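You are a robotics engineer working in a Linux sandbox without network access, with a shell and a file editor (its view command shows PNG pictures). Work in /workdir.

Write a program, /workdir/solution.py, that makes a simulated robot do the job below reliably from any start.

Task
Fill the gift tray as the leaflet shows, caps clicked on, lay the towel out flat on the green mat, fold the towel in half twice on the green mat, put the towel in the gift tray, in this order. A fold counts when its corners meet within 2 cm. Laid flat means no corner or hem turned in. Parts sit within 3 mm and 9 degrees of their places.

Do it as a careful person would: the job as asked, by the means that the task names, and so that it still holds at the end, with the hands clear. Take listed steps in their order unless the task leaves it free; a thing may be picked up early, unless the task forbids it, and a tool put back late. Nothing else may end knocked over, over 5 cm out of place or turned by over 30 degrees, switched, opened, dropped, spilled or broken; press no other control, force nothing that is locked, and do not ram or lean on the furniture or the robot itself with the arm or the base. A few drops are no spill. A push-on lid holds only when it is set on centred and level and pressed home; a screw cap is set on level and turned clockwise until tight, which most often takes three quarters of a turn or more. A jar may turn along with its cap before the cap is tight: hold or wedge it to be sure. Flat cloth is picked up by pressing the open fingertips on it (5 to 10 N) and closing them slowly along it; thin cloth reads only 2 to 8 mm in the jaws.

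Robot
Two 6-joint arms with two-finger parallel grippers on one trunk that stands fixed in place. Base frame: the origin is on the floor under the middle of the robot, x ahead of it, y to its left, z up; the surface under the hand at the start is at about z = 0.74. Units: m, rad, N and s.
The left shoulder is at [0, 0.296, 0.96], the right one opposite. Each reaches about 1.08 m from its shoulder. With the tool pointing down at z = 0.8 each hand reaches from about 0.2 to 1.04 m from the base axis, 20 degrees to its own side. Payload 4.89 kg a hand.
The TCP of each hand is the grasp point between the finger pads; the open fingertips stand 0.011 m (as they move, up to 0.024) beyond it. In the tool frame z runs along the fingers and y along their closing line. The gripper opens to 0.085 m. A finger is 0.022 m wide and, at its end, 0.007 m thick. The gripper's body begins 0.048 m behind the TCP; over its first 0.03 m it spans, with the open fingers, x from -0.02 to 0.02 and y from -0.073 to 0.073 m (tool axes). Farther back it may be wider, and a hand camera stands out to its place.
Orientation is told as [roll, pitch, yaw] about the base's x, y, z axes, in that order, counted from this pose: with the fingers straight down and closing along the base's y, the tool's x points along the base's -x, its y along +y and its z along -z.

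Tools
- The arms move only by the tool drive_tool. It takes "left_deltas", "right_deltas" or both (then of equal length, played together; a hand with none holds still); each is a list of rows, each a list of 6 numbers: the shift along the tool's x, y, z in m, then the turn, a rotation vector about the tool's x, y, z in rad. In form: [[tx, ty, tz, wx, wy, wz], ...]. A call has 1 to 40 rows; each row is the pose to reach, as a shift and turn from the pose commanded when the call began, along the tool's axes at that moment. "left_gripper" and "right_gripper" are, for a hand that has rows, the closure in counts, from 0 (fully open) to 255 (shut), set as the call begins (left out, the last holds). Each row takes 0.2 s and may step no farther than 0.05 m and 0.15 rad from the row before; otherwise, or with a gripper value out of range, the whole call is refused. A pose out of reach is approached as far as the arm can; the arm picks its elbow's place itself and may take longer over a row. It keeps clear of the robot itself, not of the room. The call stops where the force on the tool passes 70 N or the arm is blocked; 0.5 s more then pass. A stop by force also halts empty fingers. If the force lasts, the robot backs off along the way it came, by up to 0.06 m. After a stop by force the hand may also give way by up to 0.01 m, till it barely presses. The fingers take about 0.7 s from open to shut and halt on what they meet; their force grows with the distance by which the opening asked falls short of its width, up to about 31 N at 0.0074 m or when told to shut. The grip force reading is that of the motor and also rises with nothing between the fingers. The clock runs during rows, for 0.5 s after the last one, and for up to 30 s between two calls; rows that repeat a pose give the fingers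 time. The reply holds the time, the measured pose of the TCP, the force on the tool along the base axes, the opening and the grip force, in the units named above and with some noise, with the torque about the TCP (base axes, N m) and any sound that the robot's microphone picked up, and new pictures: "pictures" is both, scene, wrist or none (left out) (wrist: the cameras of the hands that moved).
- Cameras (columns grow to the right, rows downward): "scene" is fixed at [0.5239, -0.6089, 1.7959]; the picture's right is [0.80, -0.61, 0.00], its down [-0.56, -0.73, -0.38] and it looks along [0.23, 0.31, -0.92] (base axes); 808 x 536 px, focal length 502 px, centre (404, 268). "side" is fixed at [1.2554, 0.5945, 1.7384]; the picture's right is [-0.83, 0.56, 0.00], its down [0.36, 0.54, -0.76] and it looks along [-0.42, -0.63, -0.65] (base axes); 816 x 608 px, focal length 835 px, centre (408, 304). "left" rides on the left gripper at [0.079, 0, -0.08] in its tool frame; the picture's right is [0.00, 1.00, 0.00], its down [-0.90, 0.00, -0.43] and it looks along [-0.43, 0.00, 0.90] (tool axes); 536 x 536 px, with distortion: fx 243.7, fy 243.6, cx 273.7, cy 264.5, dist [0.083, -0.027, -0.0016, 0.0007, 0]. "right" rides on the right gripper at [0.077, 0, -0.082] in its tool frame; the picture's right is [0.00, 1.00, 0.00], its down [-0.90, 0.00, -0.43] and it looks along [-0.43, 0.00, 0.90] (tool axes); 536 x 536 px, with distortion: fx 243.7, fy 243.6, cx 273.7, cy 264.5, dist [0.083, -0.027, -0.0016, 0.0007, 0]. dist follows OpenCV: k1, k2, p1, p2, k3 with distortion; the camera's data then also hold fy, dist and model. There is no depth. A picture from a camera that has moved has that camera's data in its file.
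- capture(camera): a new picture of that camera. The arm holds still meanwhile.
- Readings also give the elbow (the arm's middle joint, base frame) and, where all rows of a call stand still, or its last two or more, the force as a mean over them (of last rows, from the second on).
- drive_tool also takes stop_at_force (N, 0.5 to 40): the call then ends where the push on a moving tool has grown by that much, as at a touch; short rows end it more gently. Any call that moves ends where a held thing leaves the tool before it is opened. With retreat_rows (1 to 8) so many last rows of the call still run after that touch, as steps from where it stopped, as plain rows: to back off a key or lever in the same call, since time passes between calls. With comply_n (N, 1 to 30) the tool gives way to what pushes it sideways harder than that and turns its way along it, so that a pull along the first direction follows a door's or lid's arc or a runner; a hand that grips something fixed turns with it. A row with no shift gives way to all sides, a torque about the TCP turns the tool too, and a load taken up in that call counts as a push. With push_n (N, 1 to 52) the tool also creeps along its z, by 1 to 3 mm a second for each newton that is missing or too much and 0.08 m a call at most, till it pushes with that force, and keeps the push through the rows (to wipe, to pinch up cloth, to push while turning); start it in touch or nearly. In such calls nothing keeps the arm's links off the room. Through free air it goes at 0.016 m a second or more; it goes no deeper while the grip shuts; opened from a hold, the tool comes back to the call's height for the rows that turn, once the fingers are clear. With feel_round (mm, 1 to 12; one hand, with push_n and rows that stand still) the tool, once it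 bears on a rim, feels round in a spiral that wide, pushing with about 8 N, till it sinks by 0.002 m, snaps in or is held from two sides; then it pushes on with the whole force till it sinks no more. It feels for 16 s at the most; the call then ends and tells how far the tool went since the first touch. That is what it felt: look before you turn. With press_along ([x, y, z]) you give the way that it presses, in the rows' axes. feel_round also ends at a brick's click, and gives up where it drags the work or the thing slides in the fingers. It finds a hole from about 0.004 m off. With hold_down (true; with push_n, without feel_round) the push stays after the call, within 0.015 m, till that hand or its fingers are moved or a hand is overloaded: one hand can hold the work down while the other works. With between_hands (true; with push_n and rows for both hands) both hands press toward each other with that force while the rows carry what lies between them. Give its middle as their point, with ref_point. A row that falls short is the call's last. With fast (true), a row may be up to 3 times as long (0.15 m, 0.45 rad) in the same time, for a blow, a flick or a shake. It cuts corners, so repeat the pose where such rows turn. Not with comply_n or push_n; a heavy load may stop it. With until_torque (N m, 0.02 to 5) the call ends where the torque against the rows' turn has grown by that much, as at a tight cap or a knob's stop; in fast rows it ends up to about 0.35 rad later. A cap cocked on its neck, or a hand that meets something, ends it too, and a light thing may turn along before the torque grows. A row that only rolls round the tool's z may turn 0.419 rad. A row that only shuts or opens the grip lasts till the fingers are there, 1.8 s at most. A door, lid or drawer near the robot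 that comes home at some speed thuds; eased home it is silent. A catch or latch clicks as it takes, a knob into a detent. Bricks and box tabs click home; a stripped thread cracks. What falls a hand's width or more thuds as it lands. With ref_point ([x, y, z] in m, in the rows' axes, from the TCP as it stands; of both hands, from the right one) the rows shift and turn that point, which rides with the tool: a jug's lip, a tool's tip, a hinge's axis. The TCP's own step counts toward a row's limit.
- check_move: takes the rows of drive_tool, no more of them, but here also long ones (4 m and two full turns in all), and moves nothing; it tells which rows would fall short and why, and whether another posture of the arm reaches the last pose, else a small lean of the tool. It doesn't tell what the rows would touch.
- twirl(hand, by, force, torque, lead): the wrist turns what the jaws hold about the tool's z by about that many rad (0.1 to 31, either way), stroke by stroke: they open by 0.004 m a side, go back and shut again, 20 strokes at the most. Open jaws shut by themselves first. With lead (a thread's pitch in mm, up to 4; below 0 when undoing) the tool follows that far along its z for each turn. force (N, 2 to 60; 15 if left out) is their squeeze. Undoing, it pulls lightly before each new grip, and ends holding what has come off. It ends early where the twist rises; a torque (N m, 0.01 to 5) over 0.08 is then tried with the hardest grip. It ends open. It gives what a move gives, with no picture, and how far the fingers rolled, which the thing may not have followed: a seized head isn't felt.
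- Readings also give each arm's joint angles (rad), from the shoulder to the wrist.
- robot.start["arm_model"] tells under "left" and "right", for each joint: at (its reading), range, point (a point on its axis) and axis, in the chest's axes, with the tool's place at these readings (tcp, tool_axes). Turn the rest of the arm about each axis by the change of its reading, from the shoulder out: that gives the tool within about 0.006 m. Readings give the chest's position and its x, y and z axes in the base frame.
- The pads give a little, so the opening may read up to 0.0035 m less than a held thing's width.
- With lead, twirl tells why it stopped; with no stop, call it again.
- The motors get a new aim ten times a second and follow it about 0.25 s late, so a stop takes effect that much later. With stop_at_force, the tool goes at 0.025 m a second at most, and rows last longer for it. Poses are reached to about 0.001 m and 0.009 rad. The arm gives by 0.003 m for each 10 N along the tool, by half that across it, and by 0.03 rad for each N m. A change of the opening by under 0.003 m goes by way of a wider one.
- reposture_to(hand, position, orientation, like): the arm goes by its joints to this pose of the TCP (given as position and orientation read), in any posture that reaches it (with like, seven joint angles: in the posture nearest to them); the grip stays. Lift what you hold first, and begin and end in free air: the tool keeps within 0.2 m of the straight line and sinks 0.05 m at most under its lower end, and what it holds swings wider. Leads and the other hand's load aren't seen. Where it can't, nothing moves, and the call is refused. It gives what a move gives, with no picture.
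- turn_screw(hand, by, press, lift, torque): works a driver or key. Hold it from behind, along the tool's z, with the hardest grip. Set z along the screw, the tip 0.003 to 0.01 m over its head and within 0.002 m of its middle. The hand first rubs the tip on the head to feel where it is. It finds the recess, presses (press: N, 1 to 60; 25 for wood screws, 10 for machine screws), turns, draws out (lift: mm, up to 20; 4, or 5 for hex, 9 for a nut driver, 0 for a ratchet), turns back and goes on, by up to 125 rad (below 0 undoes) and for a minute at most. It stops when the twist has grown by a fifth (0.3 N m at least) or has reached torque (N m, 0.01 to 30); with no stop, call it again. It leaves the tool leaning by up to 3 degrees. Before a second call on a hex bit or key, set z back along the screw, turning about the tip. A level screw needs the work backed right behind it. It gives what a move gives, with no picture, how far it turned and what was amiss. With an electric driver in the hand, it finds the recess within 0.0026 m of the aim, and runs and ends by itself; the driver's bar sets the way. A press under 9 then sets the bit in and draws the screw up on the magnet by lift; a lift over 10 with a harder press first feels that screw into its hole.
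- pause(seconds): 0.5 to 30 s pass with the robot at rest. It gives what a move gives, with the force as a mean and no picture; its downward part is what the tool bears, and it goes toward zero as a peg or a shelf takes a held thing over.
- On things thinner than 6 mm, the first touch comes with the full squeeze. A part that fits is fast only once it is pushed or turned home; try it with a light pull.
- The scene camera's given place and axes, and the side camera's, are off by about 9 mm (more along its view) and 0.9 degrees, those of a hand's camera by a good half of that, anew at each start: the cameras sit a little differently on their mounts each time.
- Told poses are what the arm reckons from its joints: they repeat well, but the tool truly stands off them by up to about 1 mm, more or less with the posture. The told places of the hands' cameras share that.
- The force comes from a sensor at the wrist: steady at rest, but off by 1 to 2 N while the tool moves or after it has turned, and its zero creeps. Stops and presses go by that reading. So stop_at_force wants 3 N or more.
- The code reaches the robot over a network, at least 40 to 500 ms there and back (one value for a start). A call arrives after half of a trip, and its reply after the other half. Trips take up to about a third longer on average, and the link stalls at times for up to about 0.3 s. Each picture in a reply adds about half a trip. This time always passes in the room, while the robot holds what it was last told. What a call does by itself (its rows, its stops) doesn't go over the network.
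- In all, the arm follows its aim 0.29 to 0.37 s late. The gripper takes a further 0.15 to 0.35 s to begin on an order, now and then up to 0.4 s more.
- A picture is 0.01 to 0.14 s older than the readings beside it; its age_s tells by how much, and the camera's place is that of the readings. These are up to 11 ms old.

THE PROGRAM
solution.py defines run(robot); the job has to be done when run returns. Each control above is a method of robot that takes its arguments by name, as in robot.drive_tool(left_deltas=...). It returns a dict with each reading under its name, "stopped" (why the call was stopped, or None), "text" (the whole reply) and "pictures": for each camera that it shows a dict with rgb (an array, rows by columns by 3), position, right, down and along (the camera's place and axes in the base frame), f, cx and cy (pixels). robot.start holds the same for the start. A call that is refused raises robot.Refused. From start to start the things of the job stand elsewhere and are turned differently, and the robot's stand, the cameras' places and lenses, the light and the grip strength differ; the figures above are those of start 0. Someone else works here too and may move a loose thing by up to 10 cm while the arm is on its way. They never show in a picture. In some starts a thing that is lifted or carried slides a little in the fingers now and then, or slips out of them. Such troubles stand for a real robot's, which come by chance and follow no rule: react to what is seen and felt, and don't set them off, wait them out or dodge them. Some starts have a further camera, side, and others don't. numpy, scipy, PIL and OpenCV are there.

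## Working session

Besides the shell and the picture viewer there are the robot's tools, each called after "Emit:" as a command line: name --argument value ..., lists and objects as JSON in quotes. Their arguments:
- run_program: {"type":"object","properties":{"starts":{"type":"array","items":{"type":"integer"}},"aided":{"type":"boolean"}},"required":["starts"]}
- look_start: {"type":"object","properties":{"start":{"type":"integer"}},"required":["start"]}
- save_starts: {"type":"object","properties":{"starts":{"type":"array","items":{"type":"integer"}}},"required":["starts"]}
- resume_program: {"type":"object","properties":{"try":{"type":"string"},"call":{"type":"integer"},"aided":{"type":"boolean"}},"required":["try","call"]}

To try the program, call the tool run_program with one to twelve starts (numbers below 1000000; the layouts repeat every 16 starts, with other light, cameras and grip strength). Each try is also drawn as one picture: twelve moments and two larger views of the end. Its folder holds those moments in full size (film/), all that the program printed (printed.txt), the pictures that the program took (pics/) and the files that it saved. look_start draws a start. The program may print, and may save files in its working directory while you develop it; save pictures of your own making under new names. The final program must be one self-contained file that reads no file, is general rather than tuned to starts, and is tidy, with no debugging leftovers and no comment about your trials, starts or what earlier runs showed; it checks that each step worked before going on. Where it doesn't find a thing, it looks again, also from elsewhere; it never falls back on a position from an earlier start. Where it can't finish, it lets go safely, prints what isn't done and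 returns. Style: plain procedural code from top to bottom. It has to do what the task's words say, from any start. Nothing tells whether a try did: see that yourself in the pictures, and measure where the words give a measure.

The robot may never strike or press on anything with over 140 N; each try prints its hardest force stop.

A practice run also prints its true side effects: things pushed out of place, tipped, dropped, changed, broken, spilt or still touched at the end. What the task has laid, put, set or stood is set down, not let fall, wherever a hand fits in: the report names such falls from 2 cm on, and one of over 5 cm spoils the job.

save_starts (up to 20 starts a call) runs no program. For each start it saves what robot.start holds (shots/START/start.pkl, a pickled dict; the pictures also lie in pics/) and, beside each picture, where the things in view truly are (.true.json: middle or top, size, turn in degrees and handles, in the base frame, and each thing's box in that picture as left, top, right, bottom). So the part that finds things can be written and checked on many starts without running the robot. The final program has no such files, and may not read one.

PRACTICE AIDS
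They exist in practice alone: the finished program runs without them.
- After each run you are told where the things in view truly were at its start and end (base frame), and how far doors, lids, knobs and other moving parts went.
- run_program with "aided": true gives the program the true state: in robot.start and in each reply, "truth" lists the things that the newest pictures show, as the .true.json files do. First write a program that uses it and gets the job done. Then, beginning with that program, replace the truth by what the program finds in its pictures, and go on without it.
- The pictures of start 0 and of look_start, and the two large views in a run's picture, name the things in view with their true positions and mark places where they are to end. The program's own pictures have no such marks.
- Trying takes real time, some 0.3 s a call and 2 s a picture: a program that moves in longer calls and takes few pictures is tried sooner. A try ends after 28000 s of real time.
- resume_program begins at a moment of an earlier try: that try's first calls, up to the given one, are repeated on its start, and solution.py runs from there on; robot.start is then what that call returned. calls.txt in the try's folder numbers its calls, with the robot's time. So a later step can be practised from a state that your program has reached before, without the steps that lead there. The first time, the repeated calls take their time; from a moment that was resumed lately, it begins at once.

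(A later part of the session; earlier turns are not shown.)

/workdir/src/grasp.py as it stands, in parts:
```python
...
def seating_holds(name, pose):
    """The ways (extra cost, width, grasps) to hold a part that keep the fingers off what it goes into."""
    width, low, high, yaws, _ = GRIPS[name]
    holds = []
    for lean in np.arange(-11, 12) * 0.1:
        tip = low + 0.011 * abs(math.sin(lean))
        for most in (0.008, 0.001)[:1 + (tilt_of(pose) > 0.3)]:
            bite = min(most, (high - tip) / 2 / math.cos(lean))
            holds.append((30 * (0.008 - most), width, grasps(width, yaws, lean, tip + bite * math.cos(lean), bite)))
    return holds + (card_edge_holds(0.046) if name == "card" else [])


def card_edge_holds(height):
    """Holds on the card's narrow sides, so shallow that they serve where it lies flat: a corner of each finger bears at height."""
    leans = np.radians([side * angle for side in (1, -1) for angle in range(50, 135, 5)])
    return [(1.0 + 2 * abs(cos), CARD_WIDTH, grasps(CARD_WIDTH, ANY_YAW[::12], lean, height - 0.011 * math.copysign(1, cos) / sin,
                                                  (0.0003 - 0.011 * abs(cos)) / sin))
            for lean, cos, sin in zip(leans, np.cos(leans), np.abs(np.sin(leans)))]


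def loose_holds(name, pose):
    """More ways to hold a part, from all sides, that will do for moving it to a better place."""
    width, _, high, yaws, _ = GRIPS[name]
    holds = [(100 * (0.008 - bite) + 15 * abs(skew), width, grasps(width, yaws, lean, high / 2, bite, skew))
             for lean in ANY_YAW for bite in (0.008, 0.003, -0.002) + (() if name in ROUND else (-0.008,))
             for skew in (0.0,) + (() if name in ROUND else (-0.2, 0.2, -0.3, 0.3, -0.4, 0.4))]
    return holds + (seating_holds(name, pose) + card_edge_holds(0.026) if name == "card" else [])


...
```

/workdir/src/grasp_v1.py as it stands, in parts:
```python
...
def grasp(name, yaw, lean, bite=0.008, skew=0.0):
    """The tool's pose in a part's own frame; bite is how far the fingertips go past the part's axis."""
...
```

```bash
cd /workdir && for s in 1 4; do echo "#### $s"; sed -n '/DROPPED/,$p' runs/052_start$s/log.txt | grep -v "^   search\|^   seat\|expected\|hover" | cut -c1-150 | head -30; done; cat src/towel.py
```

```text
#### 1
DROPPED card 0.45 0
SLIP dev drop
   fallen card true [0.743, -0.514, 0.772] y -131.0 t 0 err [ 0.1  0.2 -0.6] yaw 48.7 tilt 0.0 [0.53, 0.17, 0.19, 0.49]
   locate card true [0.743, -0.514, 0.772] y -131.0 t 0 err [ 0.1  0.4 -0.7] yaw 48.5 tilt 0.0 0.65
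   plan 0.1 0.003 take [ 0.07 -0.07 -0.99] leave [ 0.1 -0.  -1. ]
[at card] t=373.7 real=491 stop= | r [0.7415, -0.5118, 0.8016] o=0.0192 F=[0.0, -0.2, 0.6]  
[shut] t=376.2 real=494 stop= | r [0.7415, -0.5118, 0.8016] o=0.0023 F=[0.1, 0.2, 0.4]  
   in hand card true [0.743, -0.514, 0.772] y -131.0 t 0 err [ 2.  -1.2 -4.2] yaw 48.5 tilt 0.5 0.67
[carried] t=383.2 real=504 stop= | r [0.9208, -0.3674, 0.8394] o=0.0023 F=[0.2, -2.0, 0.1]  
   in hand card true [0.923, -0.368, 0.81] y -90.0 t 0 err [ 1.8  0.4 -4.7] yaw -90.2 tilt 0.9 0.65
   slid [ 0.7 -0.1  0.2] turned [-0.3 -1.2 -0.2]
   anchor insert true [0.923, -0.444, 0.762] y -90.0 t 0 err [-0.7 -0.8 -1. ] yaw -90.4 tilt 0.0 0.66
[down 0.0020] t=387.5 real=509 stop=stopped in row 10 (right hand): the force on the tool changed by as much as was asked; the | r [0.921, -0.3674, 0.
   in place? card true [0.924, -0.368, 0.786] y -90.0 t 0 err [-0.5  0.4 -2.3] yaw -90.4 tilt 0.3 0.92 [ 0.9  0.6 -1.2]
[end] t=401.6 real=525 stop= | l [0.42, 0.4197, 1.0596] o=0.0853 F=[0.5, -0.1, -0.2] | r [0.4195, -0.6003, 1.0597] o=0.0853 F=[0.1, 0.5, 0.1]  
#### 4
DROPPED card 0.69 0
SLIP dev drop
   fallen card true [0.862, -0.332, 0.747] y 7.0 t 90 err [-0.9  0.3  0.1] yaw 44.7 tilt 90.0 [0.58, 0.58, 0.58, 0.0]
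   locate card true [0.862, -0.332, 0.747] y 7.0 t 90 err [-1.1  0.2  0.3] yaw 110.0 tilt 90.0 0.63
   stopover [0. 0. 1.]
   plan 5.5 0.044 take [-0.05 -0.57 -0.82] leave [ 0.    0.82 -0.57]
[at card] t=254.4 real=342 stop= | r [0.8613, -0.3291, 0.7708] o=0.0605 F=[0.0, 0.2, 0.2]  
[touched] t=256.4 real=345 stop=stopped in row 6 (right hand): the force on the tool changed by as much as was asked; the  | r [0.8612, -0.3289, 0.767
[shut] t=258.9 real=353 stop= | r [0.8612, -0.3281, 0.7703] o=0.0441 F=[0.3, 1.4, 5.5]  
   in hand card true [0.861, -0.332, 0.747] y -8.0 t 90 err [-0.2 -0.1 -0.1] yaw 100.2 tilt 89.1 0.75
[carried] t=265.5 real=363 stop= | r [0.794, -0.4176, 0.7874] o=0.0441 F=[-2.3, 2.8, -5.0]  
[set down] t=267.7 real=365 stop=stopped in row 7 (right hand): the force on the tool changed by as much as was asked; the  | r [0.7937, -0.4175, 0.77
   locate card true [0.794, -0.394, 0.772] y -90.0 t 0 err [-0.8  0.3 -0.4] yaw 90.1 tilt 0.0 0.68
   plan 0.1 0.003 take [ 0.1  0.  -1. ] leave [ 0.1 -0.  -1. ]
[at card] t=309.3 real=419 stop= | r [0.7918, -0.3937, 0.8004] o=0.0196 F=[-0.1, -0.3, 0.2]  
[shut] t=311.8 real=423 stop= | r [0.7918, -0.3937, 0.8004] o=0.0024 F=[-0.2, -0.4, 0.1]  
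   in hand card true [0.794, -0.394, 0.772] y -89.0 t 1 err [ 3.3  0.7 -4.8] yaw 90.4 tilt 0.4 0.49
[carried] t=317.6 real=430 stop= | r [0.969, -0.3161, 0.8401] o=0.0024 F=[-0.1, -0.4, 0.4]  
   in hand card true [0.972, -0.316, 0.812] y -90.0 t 1 err [ 2.5  0.5 -5.3] yaw -90.1 tilt 2.0 0.58
   slid [ 0.  -0.   0.2] turned [-0.3  2.1  0. ]
   anchor insert true [0.971, -0.394, 0.762] y -90.0 t 0 err [-0.   1.2 -0.9] yaw -90.2 tilt 0.0 0.55
[down 0.0002] t=322.2 real=435 stop=stopped in row 10 (right hand): the force on the tool changed by as much as was asked; the | r [0.9686, -0.3168, 0
   in place? card true [0.971, -0.317, 0.786] y -90.0 t 0 err [ 0.   1.4 -1.8] yaw -89.9 tilt 0.8 0.83 [ 0.4  0.6 -0.9]
[end] t=336.2 real=448 stop= | l [0.4205, 0.4198, 1.06] o=0.0851 F=[0.1, 0.6, 0.4] | r [0.4198, -0.5972, 1.0611] o=0.0851 F=[0.3, 0.4, -0.4]  


# ---------------------------------------------------------------- seeing the towel

TOWEL_SIZE = np.array([0.275, 0.41])
CLOTH_TOP = TABLE + 0.003
STRIP_SIZE = np.array([0.139, 0.425])
FOLDED_SIZE = np.array([0.147, 0.207])
LAYER = 0.006
PINCH_INSET = 0.035
PINCH_WIDTH = 0.065
SINGLE_LAYER = 0.0082
ATTEMPTS = 7
ROUNDS = 3


def other(hand):
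    return "right" if hand == "left" else "left"


def towel_outline(view, z):
    """The towel's outline seen from above, one point every millimetre, or None."""
    grid = plan_grid(on_mat(0, -0.03), 0.28, 0.48, z, 0.001)
    red, blue = colour_ratios(view["rgb"], 0.8)
    purple = sample(np.where(free_pixels(view) > 0, blue + 0.3 * red, -1).astype(np.float32), project(view, grid))
    patch = largest_patch(cv2.morphologyEx(np.uint8(purple > 0.12), cv2.MORPH_OPEN, np.ones((3, 3))))
    if patch.sum() < 5000:
        return None
    border = max(cv2.findContours(np.uint8(patch), cv2.RETR_EXTERNAL, cv2.CHAIN_APPROX_NONE)[0], key=len)[:, 0]
    points = ndimage.gaussian_filter1d(grid[border[:, 1], border[:, 0]], 1.0, axis=0, mode="wrap")
    if area(points) < 0:
        points = points[::-1]
    length = np.r_[0, np.cumsum(np.linalg.norm(np.diff(points, axis=0), axis=1))]
    return np.column_stack([np.interp(np.arange(0, length[-1], 0.001), length, points[:, k]) for k in range(3)])


def area(points):
    following = np.roll(points, -1, axis=0)
    return float(np.sum(points[:, 0] * following[:, 1] - points[:, 1] * following[:, 0]) / 2)


def outline_tips(points, view):
    """The pointed places of an outline, the likeliest corners of the towel first."""
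    shade = shade_of(view)
    inside = np.stack(np.meshgrid(*[np.linspace(0.006, 0.036, 10)] * 2), axis=-1)
    ahead, behind = np.roll(points, -25, axis=0) - points, np.roll(points, 25, axis=0) - points
    angles = np.arctan2(np.cross(ahead, behind)[:, 2], np.sum(ahead * behind, axis=1)) % (2 * math.pi)
    tips = []
    for i in np.flatnonzero((angles == ndimage.minimum_filter1d(angles, 41, mode="wrap")) & (angles < 2.4)):
        legs, bend = [], 0.0
        for way in (1, -1):
            leg = points[(i + way * np.arange(5, 36)) % len(points)]
            legs.append(unit(leg[-1] - leg[0]))
            bend += np.abs(np.cross(leg - leg[0], legs[-1])[:, 2]).max()
        angle = math.acos(np.clip(legs[0] @ legs[1], -1, 1))
        creases = sample(shade, project(view, points[i] + inside @ legs)).std()
        tips.append({"point": points[i], "legs": legs, "inward": bearing(legs[0] + legs[1]), "angle": angle,
                     "doubt": abs(angle - math.pi / 2) + 100 * bend + 3 * creases})
    return sorted(tips, key=lambda tip: tip["doubt"])


def see_towel(hand, target, distance=0.42, layers=1):
    """Outline and tips of the towel, and the view from above that shows them; looks again where it finds none."""
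    for place, height in ((target, distance), (on_mat(0, 0), 0.48), (on_mat(-0.03, -0.25), 0.45)):
        view = look_from(hand, *viewpoint(hand, place, height, 0.0), grip=0)
        points = towel_outline(view, target[2] + layers * LAYER / 2)
        keep("towel", (view, dev_towel(), state["mat"][0], points))
        if points is not None:
            return points, outline_tips(points, view), view
    raise GiveUp("the towel is nowhere to be seen")


def dents(points):
    """How far each point of an outline lies inside of its convex hull."""
    planes = spatial.ConvexHull(points[:, :2]).equations
    return -(points[:, :2] @ planes[:, :2].T + planes[:, 2]).max(axis=1)


def left_flap_on_top(points, view):
    """For a towel doubled along its diagonal: the edge of the upper flap runs on beyond the notch between the flaps."""
    notch = np.argmax(dents(points) * (points[:, 0] < on_mat(0.03, 0)[0]))
    length, side = np.meshgrid(np.linspace(0.015, 0.09, 26), np.linspace(-0.005, 0.005, 11))
    shade, strength = shade_of(view), []
    for way in (-1, 1):
        along = bearing(points[notch] - points[(notch + 35 * way) % len(points)])
        strips = [placed(upright(points[notch], along + angle), np.dstack([length, side, 0 * side]))
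                  for angle in np.linspace(-0.2, 0.2, 17)]
        profiles = np.array([sample(shade, project(view, strip)).mean(axis=1) for strip in strips])
        strength.append(np.abs(profiles[:, 2:] - profiles[:, :-2]).max())
    return strength[0] > strength[1]


def find_table_edge(hand, rim, outward):
    """A point on the table's edge, sought outward from a point on the rim of the mat."""
    view = look_from(hand, *viewpoint(hand, rim + outward * 0.08, 0.33, 0.0), grip=0)
    steps = np.arange(0.005, 0.22, 0.0005)
    grid = np.array([rim + np.cross(UP, outward) * side + np.outer(steps, outward) for side in np.arange(-0.06, 0.06, 0.005)])
    profile = np.median(sample(shade_of(view), project(view, grid)), axis=0)
    jumps = np.abs(profile[4:] - profile[:-4])
    return rim + outward * steps[2:-2][np.argmax(np.minimum(jumps, 0.25) + 0.01 * jumps - 0.5 * steps[2:-2])]


def fitted_rectangle(points):
    """Corners of the smallest rectangle round an outline: far left, near left, near right, far right."""
    middle, sides, angle = cv2.minAreaRect(points[:, :2].astype(np.float32))
    corners = rectangle(vec(*middle, CLOTH_TOP), sides[0] / 2, sides[1] / 2, math.radians(angle))
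    return np.roll(corners, -np.argmax((corners - corners.mean(axis=0)) @ heading(state["mat"][1] + math.pi / 4)), axis=0)


def side_lengths(points):
    corners = fitted_rectangle(points)
    return np.sort([norm(corners[0] - corners[1]), norm(corners[1] - corners[2])])


def is_neat(points, size):
    """Whether the outline is a rectangle of this size; layers that miss each other make it larger or ragged."""
    sides = side_lengths(points)
    print("   neat?", sides.round(4), round(area(points) / sides.prod(), 3))
    return np.abs(sides - size).max() < 0.011 and area(points) > 0.915 * sides.prod()


def rolled_corners(points):
    """The corners, as numbered by fitted_rectangle, beside which the hems are drawn in."""
    depth = dents(points)
    return [k for k, corner in enumerate(fitted_rectangle(points))
            if depth[np.linalg.norm(points - corner, axis=1) < 0.07].max(initial=0) > 0.009]


def lies_flat(points):
    sides = side_lengths(points)
    gaps = [np.linalg.norm(points - corner, axis=1).min() for corner in fitted_rectangle(points)]
    print("   flat?", sides.round(4), np.round(gaps, 4), round(area(points) / TOWEL_SIZE.prod(), 3))
    return (max(gaps) < 0.014 and (sides > TOWEL_SIZE - 0.003).all() and area(points) > 0.985 * TOWEL_SIZE.prod()
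            and not rolled_corners(points))


# ---------------------------------------------------------------- handling cloth

def pinch_axes(hand, point, inward, later=()):
    """Tool axes for a pinch whose ridge runs along inward, such that the wrist can follow the later directions."""
    options = []
    for flip in (0.0, math.pi):
        arm = arm_posture(hand, point, hand_axes())[0]
        roll = wrap(inward + flip - arm)
        if any(abs(roll + wrap(angle - inward)) > 2.85 for angle in later):
            continue
        for lean in np.arange(-0.6, 0.41, 0.05):
            axes = hand_axes(inward + flip, lean)
            if all(in_reach(hand, *fingertip_pose(at_height(point, z), axes)) for z in (TABLE, TABLE + 0.06)):
                options.append((abs(lean) + 0.05 * flip + 0.02 * abs(roll), flip, axes))
    return min(options, key=lambda option: option[0])[1:] if options else None


def pinch(hand, point, inward, later=(), width=PINCH_WIDTH, force=7):
    """Press the open fingertips on the cloth and close them; the hand stays down on the table."""
    found = pinch_axes(hand, point, inward, later)
    if found is None:
        raise Slipped("out of reach")
    state["flip"][hand], axes = found
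    travel({hand: [fingertip_pose(point + UP * z, axes, width) for z in (0.072, 0.015)]}, grips={hand: counts(width)})
    move(hand, *fingertip_pose(at_height(point, TABLE - 0.005), axes, width), step=0.004, stop_at_force=5)
    set_grip(hand, 255, rows=4, push_n=force)
    show("pinched", hand)
    shift(hand, UP * 0.004)


def holding(hand, tip, inward, tilt=0.0):
    """The pose in which a hand holds its pinch at tip with the ridge along inward; tilt points the fingers ahead."""
    axes = turn([0.0, -tilt, 0.0]) @ hand_axes(inward + state["flip"][hand])
    return fingertip_pose(tip, stretched_to(hand, tip - axes[:, 2] * 0.024, axes))


def carry_cloth(paths, step=0.025, rest=0):
    """Move pinches through waypoints (tip, inward) and make sure that the cloth has come along."""
    reply = travel({hand: [holding(hand, *goal) for goal in path] for hand, path in paths.items()}, step=step, rest=rest)
    show("carried"); dev_towel()
    if reply["stopped"] or min(opening(hand) for hand in paths) < 0.0015:
        raise Slipped("the towel left the fingers")


def let_go(hands, width=0.05):
    drive({hand: [aim(hand)] * 4 for hand in hands}, {hand: counts(width) for hand in hands})
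    clear = {hand: aim(hand)[0] - aim(hand)[1][:, 2] * 0.07 for hand in hands}
    travel({hand: [(clear[hand], stretched_to(hand, clear[hand], aim(hand)[1]))] for hand in hands}, step=0.02)


def fingertip(hand):
    point, axes = aim(hand)
    return point + axes[:, 2] * tip_length(0.0)


def both_hands(path, half, inward, **options):
    """Carry two pinches side by side through places (x on the mat, height)."""
    carry_cloth({hand: [(on_mat(x, side * half, TABLE + z), inward[hand]) for x, z in path]
                 for hand, side in zip(HANDS, (1, -1))}, **options)


def facing(way):
    """The directions of the two ridges when the cloth trails the hands, or hangs between them (way 0)."""
    return {hand: state["mat"][1] + math.atan2(-side, -way) for hand, side in zip(HANDS, (1, -1))}


def pinch_corner(hand, tip, later=()):
    pinch(hand, tip["point"] + heading(tip["inward"]) * PINCH_INSET, tip["inward"], later)


def lift_corner(hand, tip, later=()):
    pinch_corner(hand, tip, later)
    carry_cloth({hand: [(at_height(fingertip(hand), TABLE + 0.04), tip["inward"])]}, step=0.01)


def pull_taut(x, inward):
    """Hang the towel from both hands and draw them apart till it is taut; returns half of the span that is not."""
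    half = min(norm(fingertip("left") - fingertip("right")) / 2 - 0.005, 0.15)
    both_hands([(x, 0.31)], half, inward, rest=3)
    reply = travel({hand: [holding(hand, on_mat(x, side * 0.21, TABLE + 0.31), inward[hand])]
                    for hand, side in zip(HANDS, (1, -1))}, step=0.005, stop_at_force=3)
    half = norm(fingertip("left") - fingertip("right")) / 2
    show("taut %.3f" % (2 * half)); dev_towel()
    if not reply["stopped"]:
        raise Slipped("the towel does not come taut")
    return half - 0.009


def draw_toward_robot():
    """Stretch the edge that the hands hold and draw the towel out by it."""
    half = pull_taut(0.0, facing(-1))
    if half < 0.14:
        raise Slipped("the hands do not hold a long edge")
    both_hands([(0.15, 0.29)], half, facing(-1), rest=4)
    both_hands([(0.1, 0.23), (-0.1, 0.06), (-0.17, 0.03), (-0.2, 0.012)], half, facing(-1))
    let_go(HANDS)


def put_down():
    """Lay whatever hangs from the hands on the mat, and let go."""
    holders = [hand for hand in HANDS if 0.0015 < opening(hand) < 0.02 and fingertip(hand)[2] > TABLE + 0.06]
< truncated lines 279-301 >
...wel out by it; returns the opposite corner and its distance."""
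    for _ in range(4):
        park("right")
        tips = [t for t in tips if pinch_axes("left", t["point"] + heading(t["inward"]) * PINCH_INSET, t["inward"])][:3]
        if not tips:
            break
        for tip in tips:
            pinch_corner("left", tip)
            if 0.0015 < opening("left") < SINGLE_LAYER or tip is tips[-1]:
                break
            let_go(["left"])
        corner, length = drag_out(tip)
        print("   trailing", corner["point"].round(3), round(length, 3), round(corner["angle"], 2), round(corner["doubt"], 2))
        if length > norm(TOWEL_SIZE) - PINCH_INSET - 0.03:
            return corner, length
        let_go(["left"])
        tips = [corner]
    raise Slipped("no corner was caught")


def open_out(tips):
    """Lay the towel doubled along a diagonal, which bares the other two corners, and take it by a long edge."""
    for _ in range(2):
        corner, length = take_diagonal(tips)
        lift_corner("right", corner, later=[facing(0)["right"]])
        half = min(length - PINCH_INSET + 0.015, 0.43) / 2
        both_hands([(-0.1, 0.27), (-0.27, 0.27)], half, facing(0), rest=3)
        both_hands([(-0.27, 0.13), (-0.17, 0.07), (0.02, 0.045), (0.11, 0.012)], half, facing(0))
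        let_go(["left"])
        points, tips, view = see_towel("left", on_mat(-0.03, 0.05), 0.32)
        left, right = (min(tips, key=lambda t: norm(t["point"] - on_mat(-0.075, y))) for y in (0.1, -0.1))
        print("   W", left_flap_on_top(points, view), (left["point"] - on_mat(0, 0)).round(3), round(left["doubt"], 2))
        if left_flap_on_top(points, view) and norm(left["point"] - on_mat(-0.075, 0.1)) < 0.06:
            lift_corner("left", left, later=[facing(-1)["left"]])
            return draw_toward_robot()
        let_go(["right"])
        tips = [right]
    raise Slipped("no long edge came free")


def corner_tips(tips):
    """Far left, near left, near right and far right tip."""
    return [max(tips, key=lambda t: t["point"] @ heading(state["mat"][1] + angle)) for angle in np.radians([45, 135, 225, 315])]


def towel_corners(tips):
    return [tip["point"] for tip in corner_tips(tips)]


def press_on(hand, point, axes, width):
    """Set the open fingertips on the cloth."""
    travel({hand: [fingertip_pose(at_height(point, TABLE + z), axes, width) for z in (0.085, 0.035)]}, grips={hand: counts(width)})
    move(hand, *fingertip_pose(at_height(point, TABLE - 0.005), axes, width), step=0.004, stop_at_force=4)


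def slide(moves, width, yaw=0.0):
    """Press on the cloth and slide it; moves gives each hand the place where it begins and where it ends."""
    paths = {}
    for hand, (start, end) in moves.items():
        axes = next(axes for axes in (hand_axes(state["mat"][1] + yaw, lean) for lean in np.arange(0.0, 0.9, 0.05))
                    if all(in_reach(hand, *fingertip_pose(at_height(p, TABLE + 0.05), axes)) for p in (start, end)))
        press_on(hand, start, axes, width)
        paths[hand] = [(aim(hand)[0] + at_height(end - start, 0), axes)]
    travel(paths, step=0.01, push_n=5)
    show("slid")
    let_go(moves, width)


def slide_onto_mat(tips):
    """Slide the towel by its two far corners to the middle of the mat, which draws it smooth."""
    corners = towel_corners(tips)
    along = unit(corners[0] - corners[3])
    half = norm(corners[0] - corners[3]) / 2 - 0.028
    slide({hand: (corner - along * side * 0.032 + np.cross(UP, along) * 0.02, on_mat(0.105, side * half))
           for hand, corner, side in (("left", corners[0], 1), ("right", corners[3], -1))}, 0.035)


def spread_corner(points, k):
    """Press on both sides of a corner that is rolled up and open the fingers, which draws it flat."""
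    hand, corners = HANDS[k // 2], fitted_rectangle(points)
    inward = unit(unit(corners[k - 1] - corners[k]) + unit(corners[k - 3] - corners[k]))
    point = corners[k] + inward * 0.058
    found = pinch_axes(hand, point, bearing(inward))
    if found:
        park(other(hand))
        press_on(hand, point, found[1], 0.028)
        set_grip(hand, counts(0.028), rows=3, push_n=10)
        set_grip(hand, counts(0.065), rows=6, push_n=8)
        show("spread", hand)
        let_go([hand], 0.065)


def lay_flat():
    """Open the towel out on the mat, anew until it lies flat; returns its tips."""
    again = False
    for attempt in range(ATTEMPTS):
        park("left")
        points, tips, view = see_towel("right", on_mat(0, 0))
        for _ in range(2):
            if area(points) > 0.95 * TOWEL_SIZE.prod() and rolled_corners(points):
                spread_corner(points, rolled_corners(points)[0])
                park("left")
                points, tips, view = see_towel("right", on_mat(0, 0))
        if lies_flat(points):
            return tips
        try:
            left, right = corner_tips(tips)[1:3]
            again = not again and area(points) > 0.7 * TOWEL_SIZE.prod() and norm(left["point"] - right["point"]) > 0.4
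            print("ATTEMPT", attempt, "again" if again else "open")
            if again:
                for hand, tip in (("right", right), ("left", left)):
                    lift_corner(hand, tip, later=[facing(-1)[hand]])
                draw_toward_robot()
            else:
                open_out(tips)
            park("left")
            points, tips, view = see_towel("right", on_mat(-0.05, 0))
            if area(points) > 0.6 * TOWEL_SIZE.prod():
                slide_onto_mat(tips)
        except Slipped as trouble:
            print("SLIP", trouble)
            put_down()
    raise GiveUp("the towel does not lie flat")


# ---------------------------------------------------------------- folding, with the cloth held flat between the fingers

OVERHANG = 0.027
SHEAR = 0.005
LEAD = 0.003
EDGE_GAP = 0.004


def flat_grip(hand, tip, way, lean):
    """The pose of a hand whose fingers lie above and below the cloth; lean turns them from straight down toward way."""
    axes = turn(np.cross(way, UP) * lean) @ hand_axes(bearing(way) + (math.pi / 2 if hand == "left" else -math.pi / 2))
    return fingertip_pose(tip, stretched_to(hand, tip - axes[:, 2] * 0.024, axes, 0.01))


def flattest_lean(hand, tip, way):
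    """How near to level the wrist lets the fingers come behind this place at the table's edge."""
    return next(lean for lean in np.arange(1.3, 0.0, -0.025)
                if wrist_bend(hand, *flat_grip(hand, tip - way * 0.033 - UP * 0.008, way, lean)) < 4.74)


def grip_overhang(places, way, layers):
    """Slip a finger under cloth that stands out over the table's edge, scoop it up and close; returns tips and leans."""
    width = 0.05 + layers * LAYER
    leans = {hand: flattest_lean(hand, place, way) for hand, place in places.items()}

    def tip(hand, x, z):
        ahead, up = math.sin(leans[hand]), math.cos(leans[hand])
        closing = (way * up + UP * ahead) * width / 2 + (way * ahead - UP * up) * (tip_length(0.0) - tip_length(width))
        return at_height(places[hand], TABLE + z) + way * x + closing

    def through(path):
        return {hand: [flat_grip(hand, tip(hand, x, z), way, leans[hand]) for x, z in path] for hand in places}

    low = -0.034 + 0.002 * layers
    travel(through([(-0.045, 0.13), (-0.045, low)]), grips={hand: counts(width) for hand in places})
    show("before %s" % leans)
    travel(through([(-EDGE_GAP, low), (-EDGE_GAP, 0.003)]), step=0.005, stop_at_force=5)
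    show("scooped"); dev_towel()
    drive({hand: [aim(hand)] * 5 for hand in places}, {hand: 255 for hand in places})
    show("gripped"); dev_towel()
    if min(opening(hand) for hand in places) < 0.0018 * layers:
        raise Slipped("the towel is not in the fingers")
    return {hand: fingertip(hand) for hand in places}, leans


def fold_over(corners, edge, way, layers):
    """Fold the cloth that stands out over an edge; corners gives each hand the point that it takes and where that is to go."""
    depths = {hand: (edge - corner) @ way for hand, (corner, _) in corners.items()}
    tips, leans = grip_overhang({hand: corners[hand][0] + way * depths[hand] for hand in corners}, way, layers)
    ends = {hand: at_height(corners[hand][1] - way * depths[hand], TABLE + 1.5 * layers * LAYER + 0.012) for hand in corners}

    def arch(hand, share):
        leg = ends[hand] - tips[hand]
        return flat_grip(hand, tips[hand] + leg * share + UP * 0.455 * norm(leg) * math.sin(math.pi * share), way,
                         np.interp(share, [0.0, 0.55, 1.0], [leans[hand], 0.0, -0.4]))

    reply = travel({hand: [arch(hand, share) for share in np.linspace(0.1, 1.0, 10)] for hand in tips}, step=0.015, rest=2)
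    show("folded")
    if reply["stopped"] or min(opening(hand) for hand in tips) < 0.0015:
        raise Slipped("the towel left the fingers")
    drive({hand: [aim(hand)] * 4 for hand in tips}, {hand: counts(0.03) for hand in tips})
    travel({hand: [flat_grip(hand, ends[hand] + way * x + UP * z, way, -0.4) for x, z in ((0.03, 0.006), (0.05, 0.02), (0.05, 0.08))]
            for hand in tips}, step=0.012)
    park("left")


def fold_lengthwise(tips, edge):
    """Draw the near hem over the table's near edge and lay it on the far hem; returns the tips of the strip."""
    way, along = heading(state["mat"][1]), heading(state["mat"][1] + math.pi / 2)
    moves = {}
    for hand, corner, side in zip(HANDS, towel_corners(tips)[1:3], (1, -1)):
        start = corner + way * (OVERHANG + 0.022) - along * side * 0.035
        moves[hand] = start, start + way * ((edge - corner) @ way - OVERHANG) + along * side * 0.002
    slide(moves, 0.035)
    park("left")
    _, tips, view = see_towel("right", on_mat(-0.11, 0))
    far_left, near_left, near_right, far_right = towel_corners(tips)
    near_left, near_right = on_plane(view, project(view, [near_left, near_right]), TABLE - 0.007)
    fold_over({"left": (near_left - along * 0.025, far_left - along * (0.025 + SHEAR / 2)),
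               "right": (near_right + along * 0.025, far_right + along * (0.025 - SHEAR / 2))}, edge, way, 1)
    points, tips, _ = see_towel("right", on_mat(-0.03, 0), layers=2)
    show("FOLD1")
    if not is_neat(points, STRIP_SIZE):
        raise Slipped("the corners of the first fold do not meet")
    return tips


def fold_across(tips, edge):
    """Draw the left end of the strip over the table's left edge and lay it on the right end; returns the outline."""
    way = heading(state["mat"][1] - math.pi / 2)
    end = np.mean(towel_corners(tips)[:2], axis=0)
    start = end + way * (OVERHANG + 0.03)
    park("right")
    slide({"left": (start, start + way * ((edge - end) @ way - OVERHANG - SHEAR))}, 0.08, -math.pi / 2)
    far_left, near_left, near_right, far_right = towel_corners(see_towel("left", on_mat(-0.03, 0.2), layers=2)[1])
    fold_over({"left": (far_left + unit(near_left - far_left) * 0.05,
                        far_right + unit(near_right - far_right) * 0.05 + way * LEAD)}, edge, way, 2)
    points = see_towel("right", on_mat(-0.03, 0.1), 0.33, layers=4)[0]
    show("FOLD2")
    if not is_neat(points, FOLDED_SIZE):
        raise Slipped("the corners of the second fold do not meet")
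    return points


def turn_to_table_edge(points, edge):
    """Press on the folded towel and turn it so that its open end stands out over the table's near edge."""
    corners = fitted_rectangle(points)
    length, way = norm(corners[3] - corners[0]), heading(state["mat"][1])
    press_on("right", corners.mean(axis=0), hand_axes(bearing(corners[3] - corners[0]) + math.pi / 2), 0.085)
    end = at_height(edge + way * (length / 2 - OVERHANG - SHEAR), aim("right")[0][2])
    turned = hand_axes(state["mat"][1] - math.pi / 2)
    travel({"right": [(end + way * 0.06, turned), (end, turned)]}, step=0.008, turn_step=0.08, push_n=6, rest=2)
    show("turned", "right")
    shift("right", UP * 0.06, step=0.02)
    return see_towel("right", edge + way * 0.06, 0.33, layers=4)[0]


def put_in_tray(points, edge, goal):
    """Take the folded towel by its open end and lay it in the tray; level fingers keep its layers from shifting."""
    corners = fitted_rectangle(turn_to_table_edge(points, edge))
    show("EDGE")
    way, along = heading(state["mat"][1]), heading(state["mat"][1] + math.pi / 2)
    end = (corners[1] + corners[2]) / 2 - along * 0.018
    depth = (edge - end) @ way
    tip = grip_overhang({"right": end + way * depth}, way, 4)[0]["right"]
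    hanging = norm(corners[0] - corners[1]) - depth + EDGE_GAP

    def through(origin, path):
        return {"right": [flat_grip("right", origin + way * x + UP * z, way, 1.2) for x, z in path]}

    travel(through(tip, [(0.01, 0.03), (0.05, 0.12), (0.12, 0.23)]), step=0.02)
    show("lifted", "right"); dev_towel()
    if opening("right") < 0.007:
        raise Slipped("a layer fell out of the fingers")
    middle = goal - along * 0.018
    reply = travel(through(middle, [(0.065, hanging + 0.06)]), step=0.02, rest=5)
    if reply["stopped"] or opening("right") < 0.007:
        raise Slipped("the towel left the fingers")
    travel(through(middle, [(0.07, hanging - 0.01), (0.04, hanging - 0.05), (-0.03, 0.085), (-0.07, 0.058)]), step=0.012, rest=2)
    show("laid", "right"); dev_towel()
    set_grip("right", counts(0.03), rows=4)
    travel(through(middle, [(-0.11, 0.062), (-0.11, 0.12)]), step=0.012)
    points = see_towel("right", goal, 0.36, layers=4)[0]
    show("TRAY")
    if not is_neat(points, FOLDED_SIZE + vec(0, 0.002)) or np.abs(fitted_rectangle(points).mean(axis=0) - goal)[:2].max() > 0.025:
        raise Slipped("the towel does not lie folded in the tray")


def fetch_to_mat():
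    """Bring the towel back from where the left hand cannot take it."""
    park("left")
    points = see_towel("right", on_mat(-0.03, -0.15), 0.48)[0]
    if (points.mean(axis=0) - on_mat(0, 0))[1] < -0.17:
        pinch("right", at_height(points.mean(axis=0), TABLE + 0.04), state["mat"][1] + math.pi / 2)
        carry_cloth({"right": [(at_height(fingertip("right"), TABLE + 0.45), state["mat"][1] + math.pi / 2)]})
        put_down()


def do_towel():
    """Lay flat, fold twice and put in the tray, anew from the beginning when a step fails."""
    goal = placed(state["things"]["tray"], (-0.032, 0, TRAY_FLOOR))
    near = find_table_edge("right", on_mat(-MAT_SIZE[0] / 2, -0.02), -heading(state["mat"][1]))
    left = find_table_edge("left", on_mat(0, MAT_SIZE[1] / 2), heading(state["mat"][1] + math.pi / 2))
    print("edges", near - on_mat(0, 0), left - on_mat(0, 0))
    for attempt in range(ROUNDS):
        try:
            if attempt:
                put_down()
                fetch_to_mat()
            tips = lay_flat()
            show("FLAT")
            return put_in_tray(fold_across(fold_lengthwise(tips, near), left), near, goal)
        except Slipped as trouble:
            print("REFOLD", trouble)
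    put_down()
    raise GiveUp("the towel does not lie neatly folded in the tray")
```

```bash
cd /workdir && python - <<'E'
def sub(p,a,b):
    s=open(p).read(); assert s.count(a)==1,(p,a,s.count(a)); open(p,'w').write(s.replace(a,b))
G='src/grasp.py'
sub(G,'''    return holds + (card_edge_holds(0.046) if name == "card" else [])
''','''    return holds
''')
sub(G,'''seating_holds(name, pose) + card_edge_holds(0.026) if name''','''card_edge_holds(0.046) + card_edge_holds(0.026) if name''')
E
cat src/e6.py; ls -d runs/*_start11 runs/*_start27 runs/*resum* 2>/dev/null; grep -c REFOLD runs/051*/log.txt | tr '\n' ' '; grep -h "SLIP\|REFOLD" runs/051*/log.txt | sort | uniq -c; ls runs | sed 's/_.*//' | uniq -c | tr '\n' ' '
```

```text
def rep(tag):
    snap('scene')
    T={t['name']:t for t in state['reply']['truth'] if 'centre' in t}
    y=T.get('yellow pyjama top'); i=T.get('cork insert')
    print(tag,state['reply']['time'],(state['reply']['stopped'] or '')[:50],reading('right','position'),reading('right','wrist_force'),opening('right'),y and (y['centre'],y['own_corners'][3],y['top_z']),i and (i['centre'],i['yaw'],i['tilt']))
def run(robot):
    begin(robot)
    p0,R0=aim('right'); ax=heading(math.radians(-82)); c=vec(0.9082,-0.732,0.763)
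    set_grip('right',counts(0.07)); move('right',p0+UP*0.04,step=0.01)
    R=turn(np.cross(UP,ax)*0.25)@hand_axes(math.radians(8),0.35)
    def at(w,z):
        return at_height(c+ax*(0.101+w/2),z)-R[:,2]*tip_length(w)
    w=0.004
    print(in_reach('right',at(w,0.742),R),in_reach('right',at(w,0.79),R),R[:,2],R[:,1])
    move('right',at(w,0.80),R,grip=counts(w),step=0.01,rest=4); rep('over'); snap('right')
    move('right',at(w,0.738),R,step=0.004,stop_at_force=12); rep('down'); snap('right')
    print('tip z',(aim('right')[0]+R[:,2]*tip_length(w)))
    y=R[:,1]*np.sign(R[:,1]@ax)
    for w2 in (0.016,0.028,0.04,0.052,0.064):
        move('right',aim('right')[0]-y*(w2-w)/2+R[:,2]*(tip_length(w)-tip_length(w2)),R,grip=counts(w2),rest=4,push_n=20,press_along=list(-R[2])); w=w2; rep('open %s'%w)
    snap('right')
    move('right',aim('right')[0]+UP*0.06,step=0.006,rest=2); rep('up'); snap('right')
    i=[t for t in state['reply']['truth'] if t['name']=='cork insert'][0]
    R=hand_axes(math.radians(i['yaw']),0.0); g=vec(*i['centre'])+UP*0.0245
    move('right',g+UP*0.04,R,grip=counts(0.07),step=0.01); move('right',g,R,step=0.005,rest=2); set_grip('right',255)
    move('right',g+UP*0.1,step=0.01,rest=3); rep('lifted'); snap('right')
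runs/008_start27
runs/013_start11
runs/015_start27
runs/017_start27
runs/020_start11
runs/021_start11
runs/022_start11
runs/023_start11
runs/024_start11
runs/026_start11
runs/029_start11
runs/033_start11
runs/035_start11
runs/044_start27
runs/051_start32/log.txt:0 runs/051_start33/log.txt:0 runs/051_start34/log.txt:0 runs/051_start35/log.txt:0 runs/051_start36/log.txt:0 runs/051_start37/log.txt:0 runs/051_start38/log.txt:0 runs/051_start39/log.txt:0 runs/051_start40/log.txt:0 runs/051_start41/log.txt:0 runs/051_start42/log.txt:0 runs/051_start47/log.txt:0       3 SLIP no corner was caught
      1 SLIP the cap is no longer where it was
      1 SLIP the cap is not in the fingers
      2 SLIP the card is no longer where it was
      8 SLIP the card is not in the fingers
      1 SLIP the case is no longer where it was
      1 SLIP the case is not in the fingers
      3 SLIP the insert is not in the fingers
      1 SLIP the lid is no longer where it was
      1 SLIP the lid is not in the fingers
      1 SLIP the tin is no longer where it was
      1 002       1 004       4 005       8 006       4 007       4 008       4 009       8 010       8 011       8 012       8 013       8 014       8 015       1 016      12 017       3 018       1 019      12 020       1 021       1 022       1 023       1 024       1 025       1 026       1 027       1 028       1 029       1 030       1 031       1 032       1 033       1 034       1 035       1 036      12 037       1 038      12 039       1 040       1 041       1 042       1 043      12 044       1 045       1 046       1 047       1 048       1 049      10 050      12 051       6 052 
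```

```bash
cd /workdir && for r in 021 022 023 024; do echo "## $r"; cut -c1-230 runs/${r}_start11/log.txt | tail -14; ls runs/${r}_start11/pics | tail -12 | tr '\n' ' '; done; grep -n "" runs/020_start11/calls.txt | sed -n 22,34p | cut -c1-160; ls runs/020_start11/pics | tr '\n' ' '
```

```text
## 021
[up] t=87.5 real=79 stop= | r [0.9069, -0.7315, 0.788] o=0.0548 F=[0.4, -0.3, -0.3] 
{'name': 'yellow pyjama top', 'centre': [0.98, -0.915, 0.769], 'corners': [[0.891, -0.842, 0.747], [0.968, -1.027, 0.751], [1.095, -0.945, 0.752], [0.984, -0.815, 0.777]], 'top_z': 0.815, 'own_corners': [[0.917, -0.897, 0.742], [0
[up] t=90.1 real=88 stop= | r [0.907, -0.7318, 0.813] o=0.0548 F=[0.2, -0.2, -1.2] 
{'name': 'yellow pyjama top', 'centre': [0.98, -0.915, 0.769], 'corners': [[0.893, -0.84, 0.755], [0.967, -1.027, 0.751], [1.095, -0.945, 0.752], [0.984, -0.815, 0.778]], 'top_z': 0.815, 'own_corners': [[0.917, -0.897, 0.742], [0.
[up] t=92.7 real=98 stop= | r [0.9073, -0.732, 0.8381] o=0.0548 F=[-0.1, -0.2, -1.3] 
{'name': 'yellow pyjama top', 'centre': [0.979, -0.914, 0.771], 'corners': [[0.89, -0.84, 0.773], [0.967, -1.027, 0.751], [1.095, -0.945, 0.752], [0.964, -0.812, 0.772]], 'top_z': 0.814, 'own_corners': [[0.917, -0.896, 0.742], [0.
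[up] t=95.2 real=110 stop= | r [0.9072, -0.7312, 0.8633] o=0.0548 F=[0.1, -0.2, -0.9] 
{'name': 'yellow pyjama top', 'centre': [0.978, -0.914, 0.774], 'corners': [[0.88, -0.908, 0.764], [0.966, -1.027, 0.75], [1.095, -0.945, 0.752], [0.96, -0.811, 0.791]], 'top_z': 0.835, 'own_corners': [[0.918, -0.893, 0.742], [0.9
[up] t=97.8 real=122 stop= | r [0.9075, -0.7311, 0.8884] o=0.0548 F=[0.1, 0.0, -1.1] 
{'name': 'yellow pyjama top', 'centre': [0.975, -0.911, 0.778], 'corners': [[0.876, -0.909, 0.772], [0.969, -1.027, 0.754], [1.095, -0.945, 0.752], [0.958, -0.81, 0.811]], 'top_z': 0.857, 'own_corners': [[0.916, -0.88, 0.742], [0.
043_right.json 043_right.png 043_scene.json 043_scene.png 044_right.json 044_right.png 044_scene.json 044_scene.png 045_right.json 045_right.png 045_scene.json 045_scene.png ## 022
start 85.8 [ 0.9071 -0.7314  0.7873] [0.2 0.  0. ] 0.0548 ([0.98, -0.915, 0.769], [0.938, -0.835, 0.741], 0.815)
up 87.8 [ 0.907  -0.7316  0.8071] [-0.2 -0.6 -1.1] 0.0548 ([0.98, -0.915, 0.769], [0.937, -0.833, 0.741], 0.815)
yaw 0.5 90.2 [ 0.8663 -0.7483  0.8074] [ 0.9  0.6 -0.8] 0.0548 ([0.98, -0.914, 0.769], [0.937, -0.833, 0.741], 0.815)
yaw -0.5 92.8 [ 0.9284 -0.7389  0.8067] [-0.4 -0.8 -0.8] 0.0548 ([0.979, -0.915, 0.769], [0.936, -0.834, 0.741], 0.815)
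yaw 0 94.6 [ 0.9072 -0.7314  0.8073] [ 0.2 -0.1 -0.5] 0.0548 ([0.979, -0.914, 0.769], [0.936, -0.833, 0.741], 0.815)
h 0.1 97.8 [ 0.9066 -0.7316  0.8875] [ 0.3 -0.2 -1.2] 0.0548 ([0.975, -0.91, 0.778], [0.922, -0.816, 0.813], 0.86)
h 0.15 100.6 [ 0.9069 -0.7311  0.9373] [ 0.4 -0.2 -1.4] 0.0548 ([0.973, -0.908, 0.79], [0.922, -0.814, 0.858], 0.906)
h 0.2 101.8 [ 0.9047 -0.7304  0.9551] [ 0.4 -0.4 -0.6] 0.0548 ([0.97, -0.906, 0.793], [0.922, -0.812, 0.874], 0.921)
wait 108.4 [ 0.905  -0.7306  0.9557] [ 0.1 -0.2 -0.9] 0.0548 ([0.97, -0.906, 0.794], [0.922, -0.812, 0.875], 0.921)
050_scene.json 050_scene.png 052_scene.json 052_scene.png 054_scene.json 054_scene.png 056_scene.json 056_scene.png 059_scene.json 059_scene.png 060_right.json 060_right.png ## 023
over 93.7  [ 0.9161 -0.8117  0.8222] [ 1.9  2.2 -0.9] 0.0312 ([0.98, -0.915, 0.769], [0.938, -0.835, 0.741], 0.815) ([0.907, -0.732, 0.764], -82.0, 3)
down 97.5 stopped in row 15 (right hand): the force on the t [ 0.9162 -0.812   0.7773] [0.1 0.  2.8] 0.0312 ([0.979, -0.914, 0.769], [0.938, -0.838, 0.741], 0.815) ([0.907, -0.731, 0.763], -82.0, 4)
tip z [ 0.91959475 -0.8115229   0.75461759]
open 0.04 99.3  [ 0.9158 -0.8084  0.7763] [-2.3 -3.1 10.8] 0.0404 ([0.979, -0.914, 0.769], [0.939, -0.837, 0.741], 0.815) ([0.906, -0.724, 0.763], -82.0, 5)
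open 0.05 101.1  [ 0.9158 -0.8029  0.7746] [-1.7 -3.  11.8] 0.0508 ([0.979, -0.914, 0.769], [0.938, -0.835, 0.741], 0.815) ([0.905, -0.713, 0.764], -82.0, 5)
open 0.06 102.9  [ 0.9152 -0.7978  0.7728] [-0.9 -2.6 10.8] 0.0612 ([0.979, -0.912, 0.768], [0.938, -0.828, 0.741], 0.814) ([0.903, -0.703, 0.764], -82.0, 5)
open 0.07 104.7  [ 0.9148 -0.7928  0.7704] [-1.6 -2.6 11.7] 0.0708 ([0.977, -0.908, 0.768], [0.938, -0.819, 0.741], 0.813) ([0.902, -0.694, 0.765], -83.0, 6)
open 0.08 106.5  [ 0.914  -0.7887  0.7664] [-0.8 -3.1 10.6] 0.0816 ([0.975, -0.904, 0.767], [0.935, -0.811, 0.741], 0.812) ([0.9, -0.685, 0.765], -84.0, 6)
up 112.0  [ 0.9147 -0.7865  0.82  ] [-0.4 -0.3 -0.4] 0.0764 ([0.975, -0.903, 0.767], [0.936, -0.811, 0.741], 0.812) ([0.901, -0.685, 0.765], -84.0, 6)
lifted 123.9  [ 0.9009 -0.6848  0.8901] [-1.8 -3.  -1. ] 0.0552 ([0.966, -0.887, 0.778], [0.915, -0.772, 0.808], 0.858) ([0.901, -0.685, 0.865], -84.0, 6)
060_scene.json 060_scene.png 061_right.json 061_right.png 064_scene.json 064_scene.png 065_right.json 065_right.png 071_scene.json 071_scene.png 072_right.json 072_right.png ## 024
False False [ 0.30721629  0.27786493 -0.91016989] [-0.13484655  0.95948303  0.24740396]
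over 93.7  [ 0.9148 -0.8406  0.8218] [ 1.4  2.6 -0.9] 0.0048 ([0.98, -0.915, 0.769], [0.938, -0.835, 0.741], 0.815) ([0.907, -0.732, 0.764], -82.0, 3)
down 97.0 stopped in row 13 (right hand): the force on the t [ 0.9154 -0.8409  0.7863] [-0.9 -0.1  0.4] 0.0 ([0.979, -0.914, 0.768], [0.939, -0.835, 0.741], 0.816) ([0.907, -0.732, 0.763], -82.0, 4)
tip z [ 0.92275271 -0.83424977  0.7645166 ]
open 0.016 98.8  [ 0.9147 -0.8365  0.7858] [ 1.  -3.9 18.5] 0.016 ([0.979, -0.914, 0.768], [0.939, -0.835, 0.741], 0.815) ([0.906, -0.722, 0.763], -82.0, 5)
open 0.028 100.6  [ 0.9142 -0.8316  0.7839] [ 1.3 -6.  19.9] 0.028 ([0.979, -0.914, 0.768], [0.939, -0.835, 0.741], 0.816) ([0.905, -0.712, 0.764], -82.0, 5)
open 0.04 102.4  [ 0.9137 -0.8247  0.7811] [ 1.1 -5.3 19.4] 0.0408 ([0.978, -0.911, 0.768], [0.939, -0.827, 0.741], 0.815) ([0.903, -0.699, 0.765], -82.0, 6)
open 0.052 104.2  [ 0.9134 -0.8181  0.7774] [-0.3 -2.8 19. ] 0.0528 ([0.975, -0.907, 0.767], [0.937, -0.815, 0.741], 0.813) ([0.901, -0.687, 0.766], -82.0, 6)
open 0.064 106.0  [ 0.9132 -0.8118  0.7736] [ 0.4 -4.8 19.4] 0.066 ([0.974, -0.903, 0.766], [0.935, -0.804, 0.741], 0.812) ([0.9, -0.675, 0.767], -83.0, 7)
up 109.3  [ 0.9131 -0.809   0.8202] [ 0.2  0.  -0.3] 0.0648 ([0.973, -0.901, 0.766], [0.935, -0.802, 0.741], 0.812) ([0.9, -0.675, 0.767], -83.0, 7)
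lifted 121.4  [ 0.9005 -0.6756  0.8923] [-1.  -3.1 -0.7] 0.0548 ([0.965, -0.884, 0.778], [0.921, -0.759, 0.809], 0.86) ([0.9, -0.676, 0.867], -83.0, 6)
060_scene.json 060_scene.png 061_right.json 061_right.png 063_scene.json 063_scene.png 064_right.json 064_right.png 070_scene.json 070_scene.png 071_right.json 071_right.png 22:22 71.7 s drive_tool
23:23 75.2 s drive_tool
24:24 77.6 s drive_tool
25:25 81.7 s drive_tool
26:26 83.6 s drive_tool
27:27 85.8 s drive_tool
28:28 87.5 s drive_tool
29:29 92.2 s drive_tool
30:30 94.3 s drive_tool
31:31 97.4 s drive_tool
32:32 101.4 s drive_tool
33:33 103.5 s drive_tool
34:34 104.6 s drive_tool
000_left.json 000_left.png 000_right.json 000_right.png 000_scene.json 000_scene.png 000_side.json 000_side.png 003_scene.json 003_scene.png 004_right.json 004_right.png 005_right.json 005_right.png 007_right.json 007_right.png 008_right.json 008_right.png 010_right.json 010_right.png 011_right.json 011_right.png 013_right.json 013_right.png 014_right.json 014_right.png 016_right.json 016_right.png 017_right.json 017_right.png 019_right.json 019_right.png 020_right.json 020_right.png 021_right.json 021_right.png 023_right.json 023_right.png 024_right.json 024_right.png 026_right.json 026_right.png 027_right.json 027_right.png 029_right.json 029_right.png 030_right.json 030_right.png 032_right.json 032_right.png 035_right.json 035_right.png 039_right.json 039_right.png 040_right.json 040_right.png 042_right.json 042_right.png 043_right.json 043_right.png 045_right.json 045_right.png 048_right.json 048_right.png 049_right.json 049_right.png 050_right.json 050_right.png 052_right.json 052_right.png 053_right.json 053_right.png 056_right.json 056_right.png 060_right.json 060_right.png 061_right.json 061_right.png 063_right.json 063_right.png 065_right.json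 065_right.png 066_right.json 066_right.png 068_right.json 068_right.png 069_right.json 069_right.png 070_right.json 070_right.png 073_right.json 073_right.png 077_right.json 077_right.png 078_right.json 078_right.png 079_right.json 079_right.png 082_right.json 082_right.png 083_right.json 083_right.png 084_right.json 084_right.png 086_right.json 086_right.png 087_right.json 087_right.png 089_right.json 089_right.png 093_right.json 093_right.png 094_right.json 094_right.png 096_right.json 096_right.png 097_right.json 097_right.png 099_right.json 099_right.png 100_right.json 100_right.png 102_right.json 102_right.png 103_right.json 103_right.png 104_right.json 104_right.png 105_right.json 105_right.png 107_right.json 107_right.png 108_right.json 108_right.png 109_right.json 109_right.png 110_right.json 110_right.png 111_right.json 111_right.png 113_right.json 113_right.png 114_right.json 114_right.png 115_right.json 115_right.png 117_right.json 117_right.png 
```

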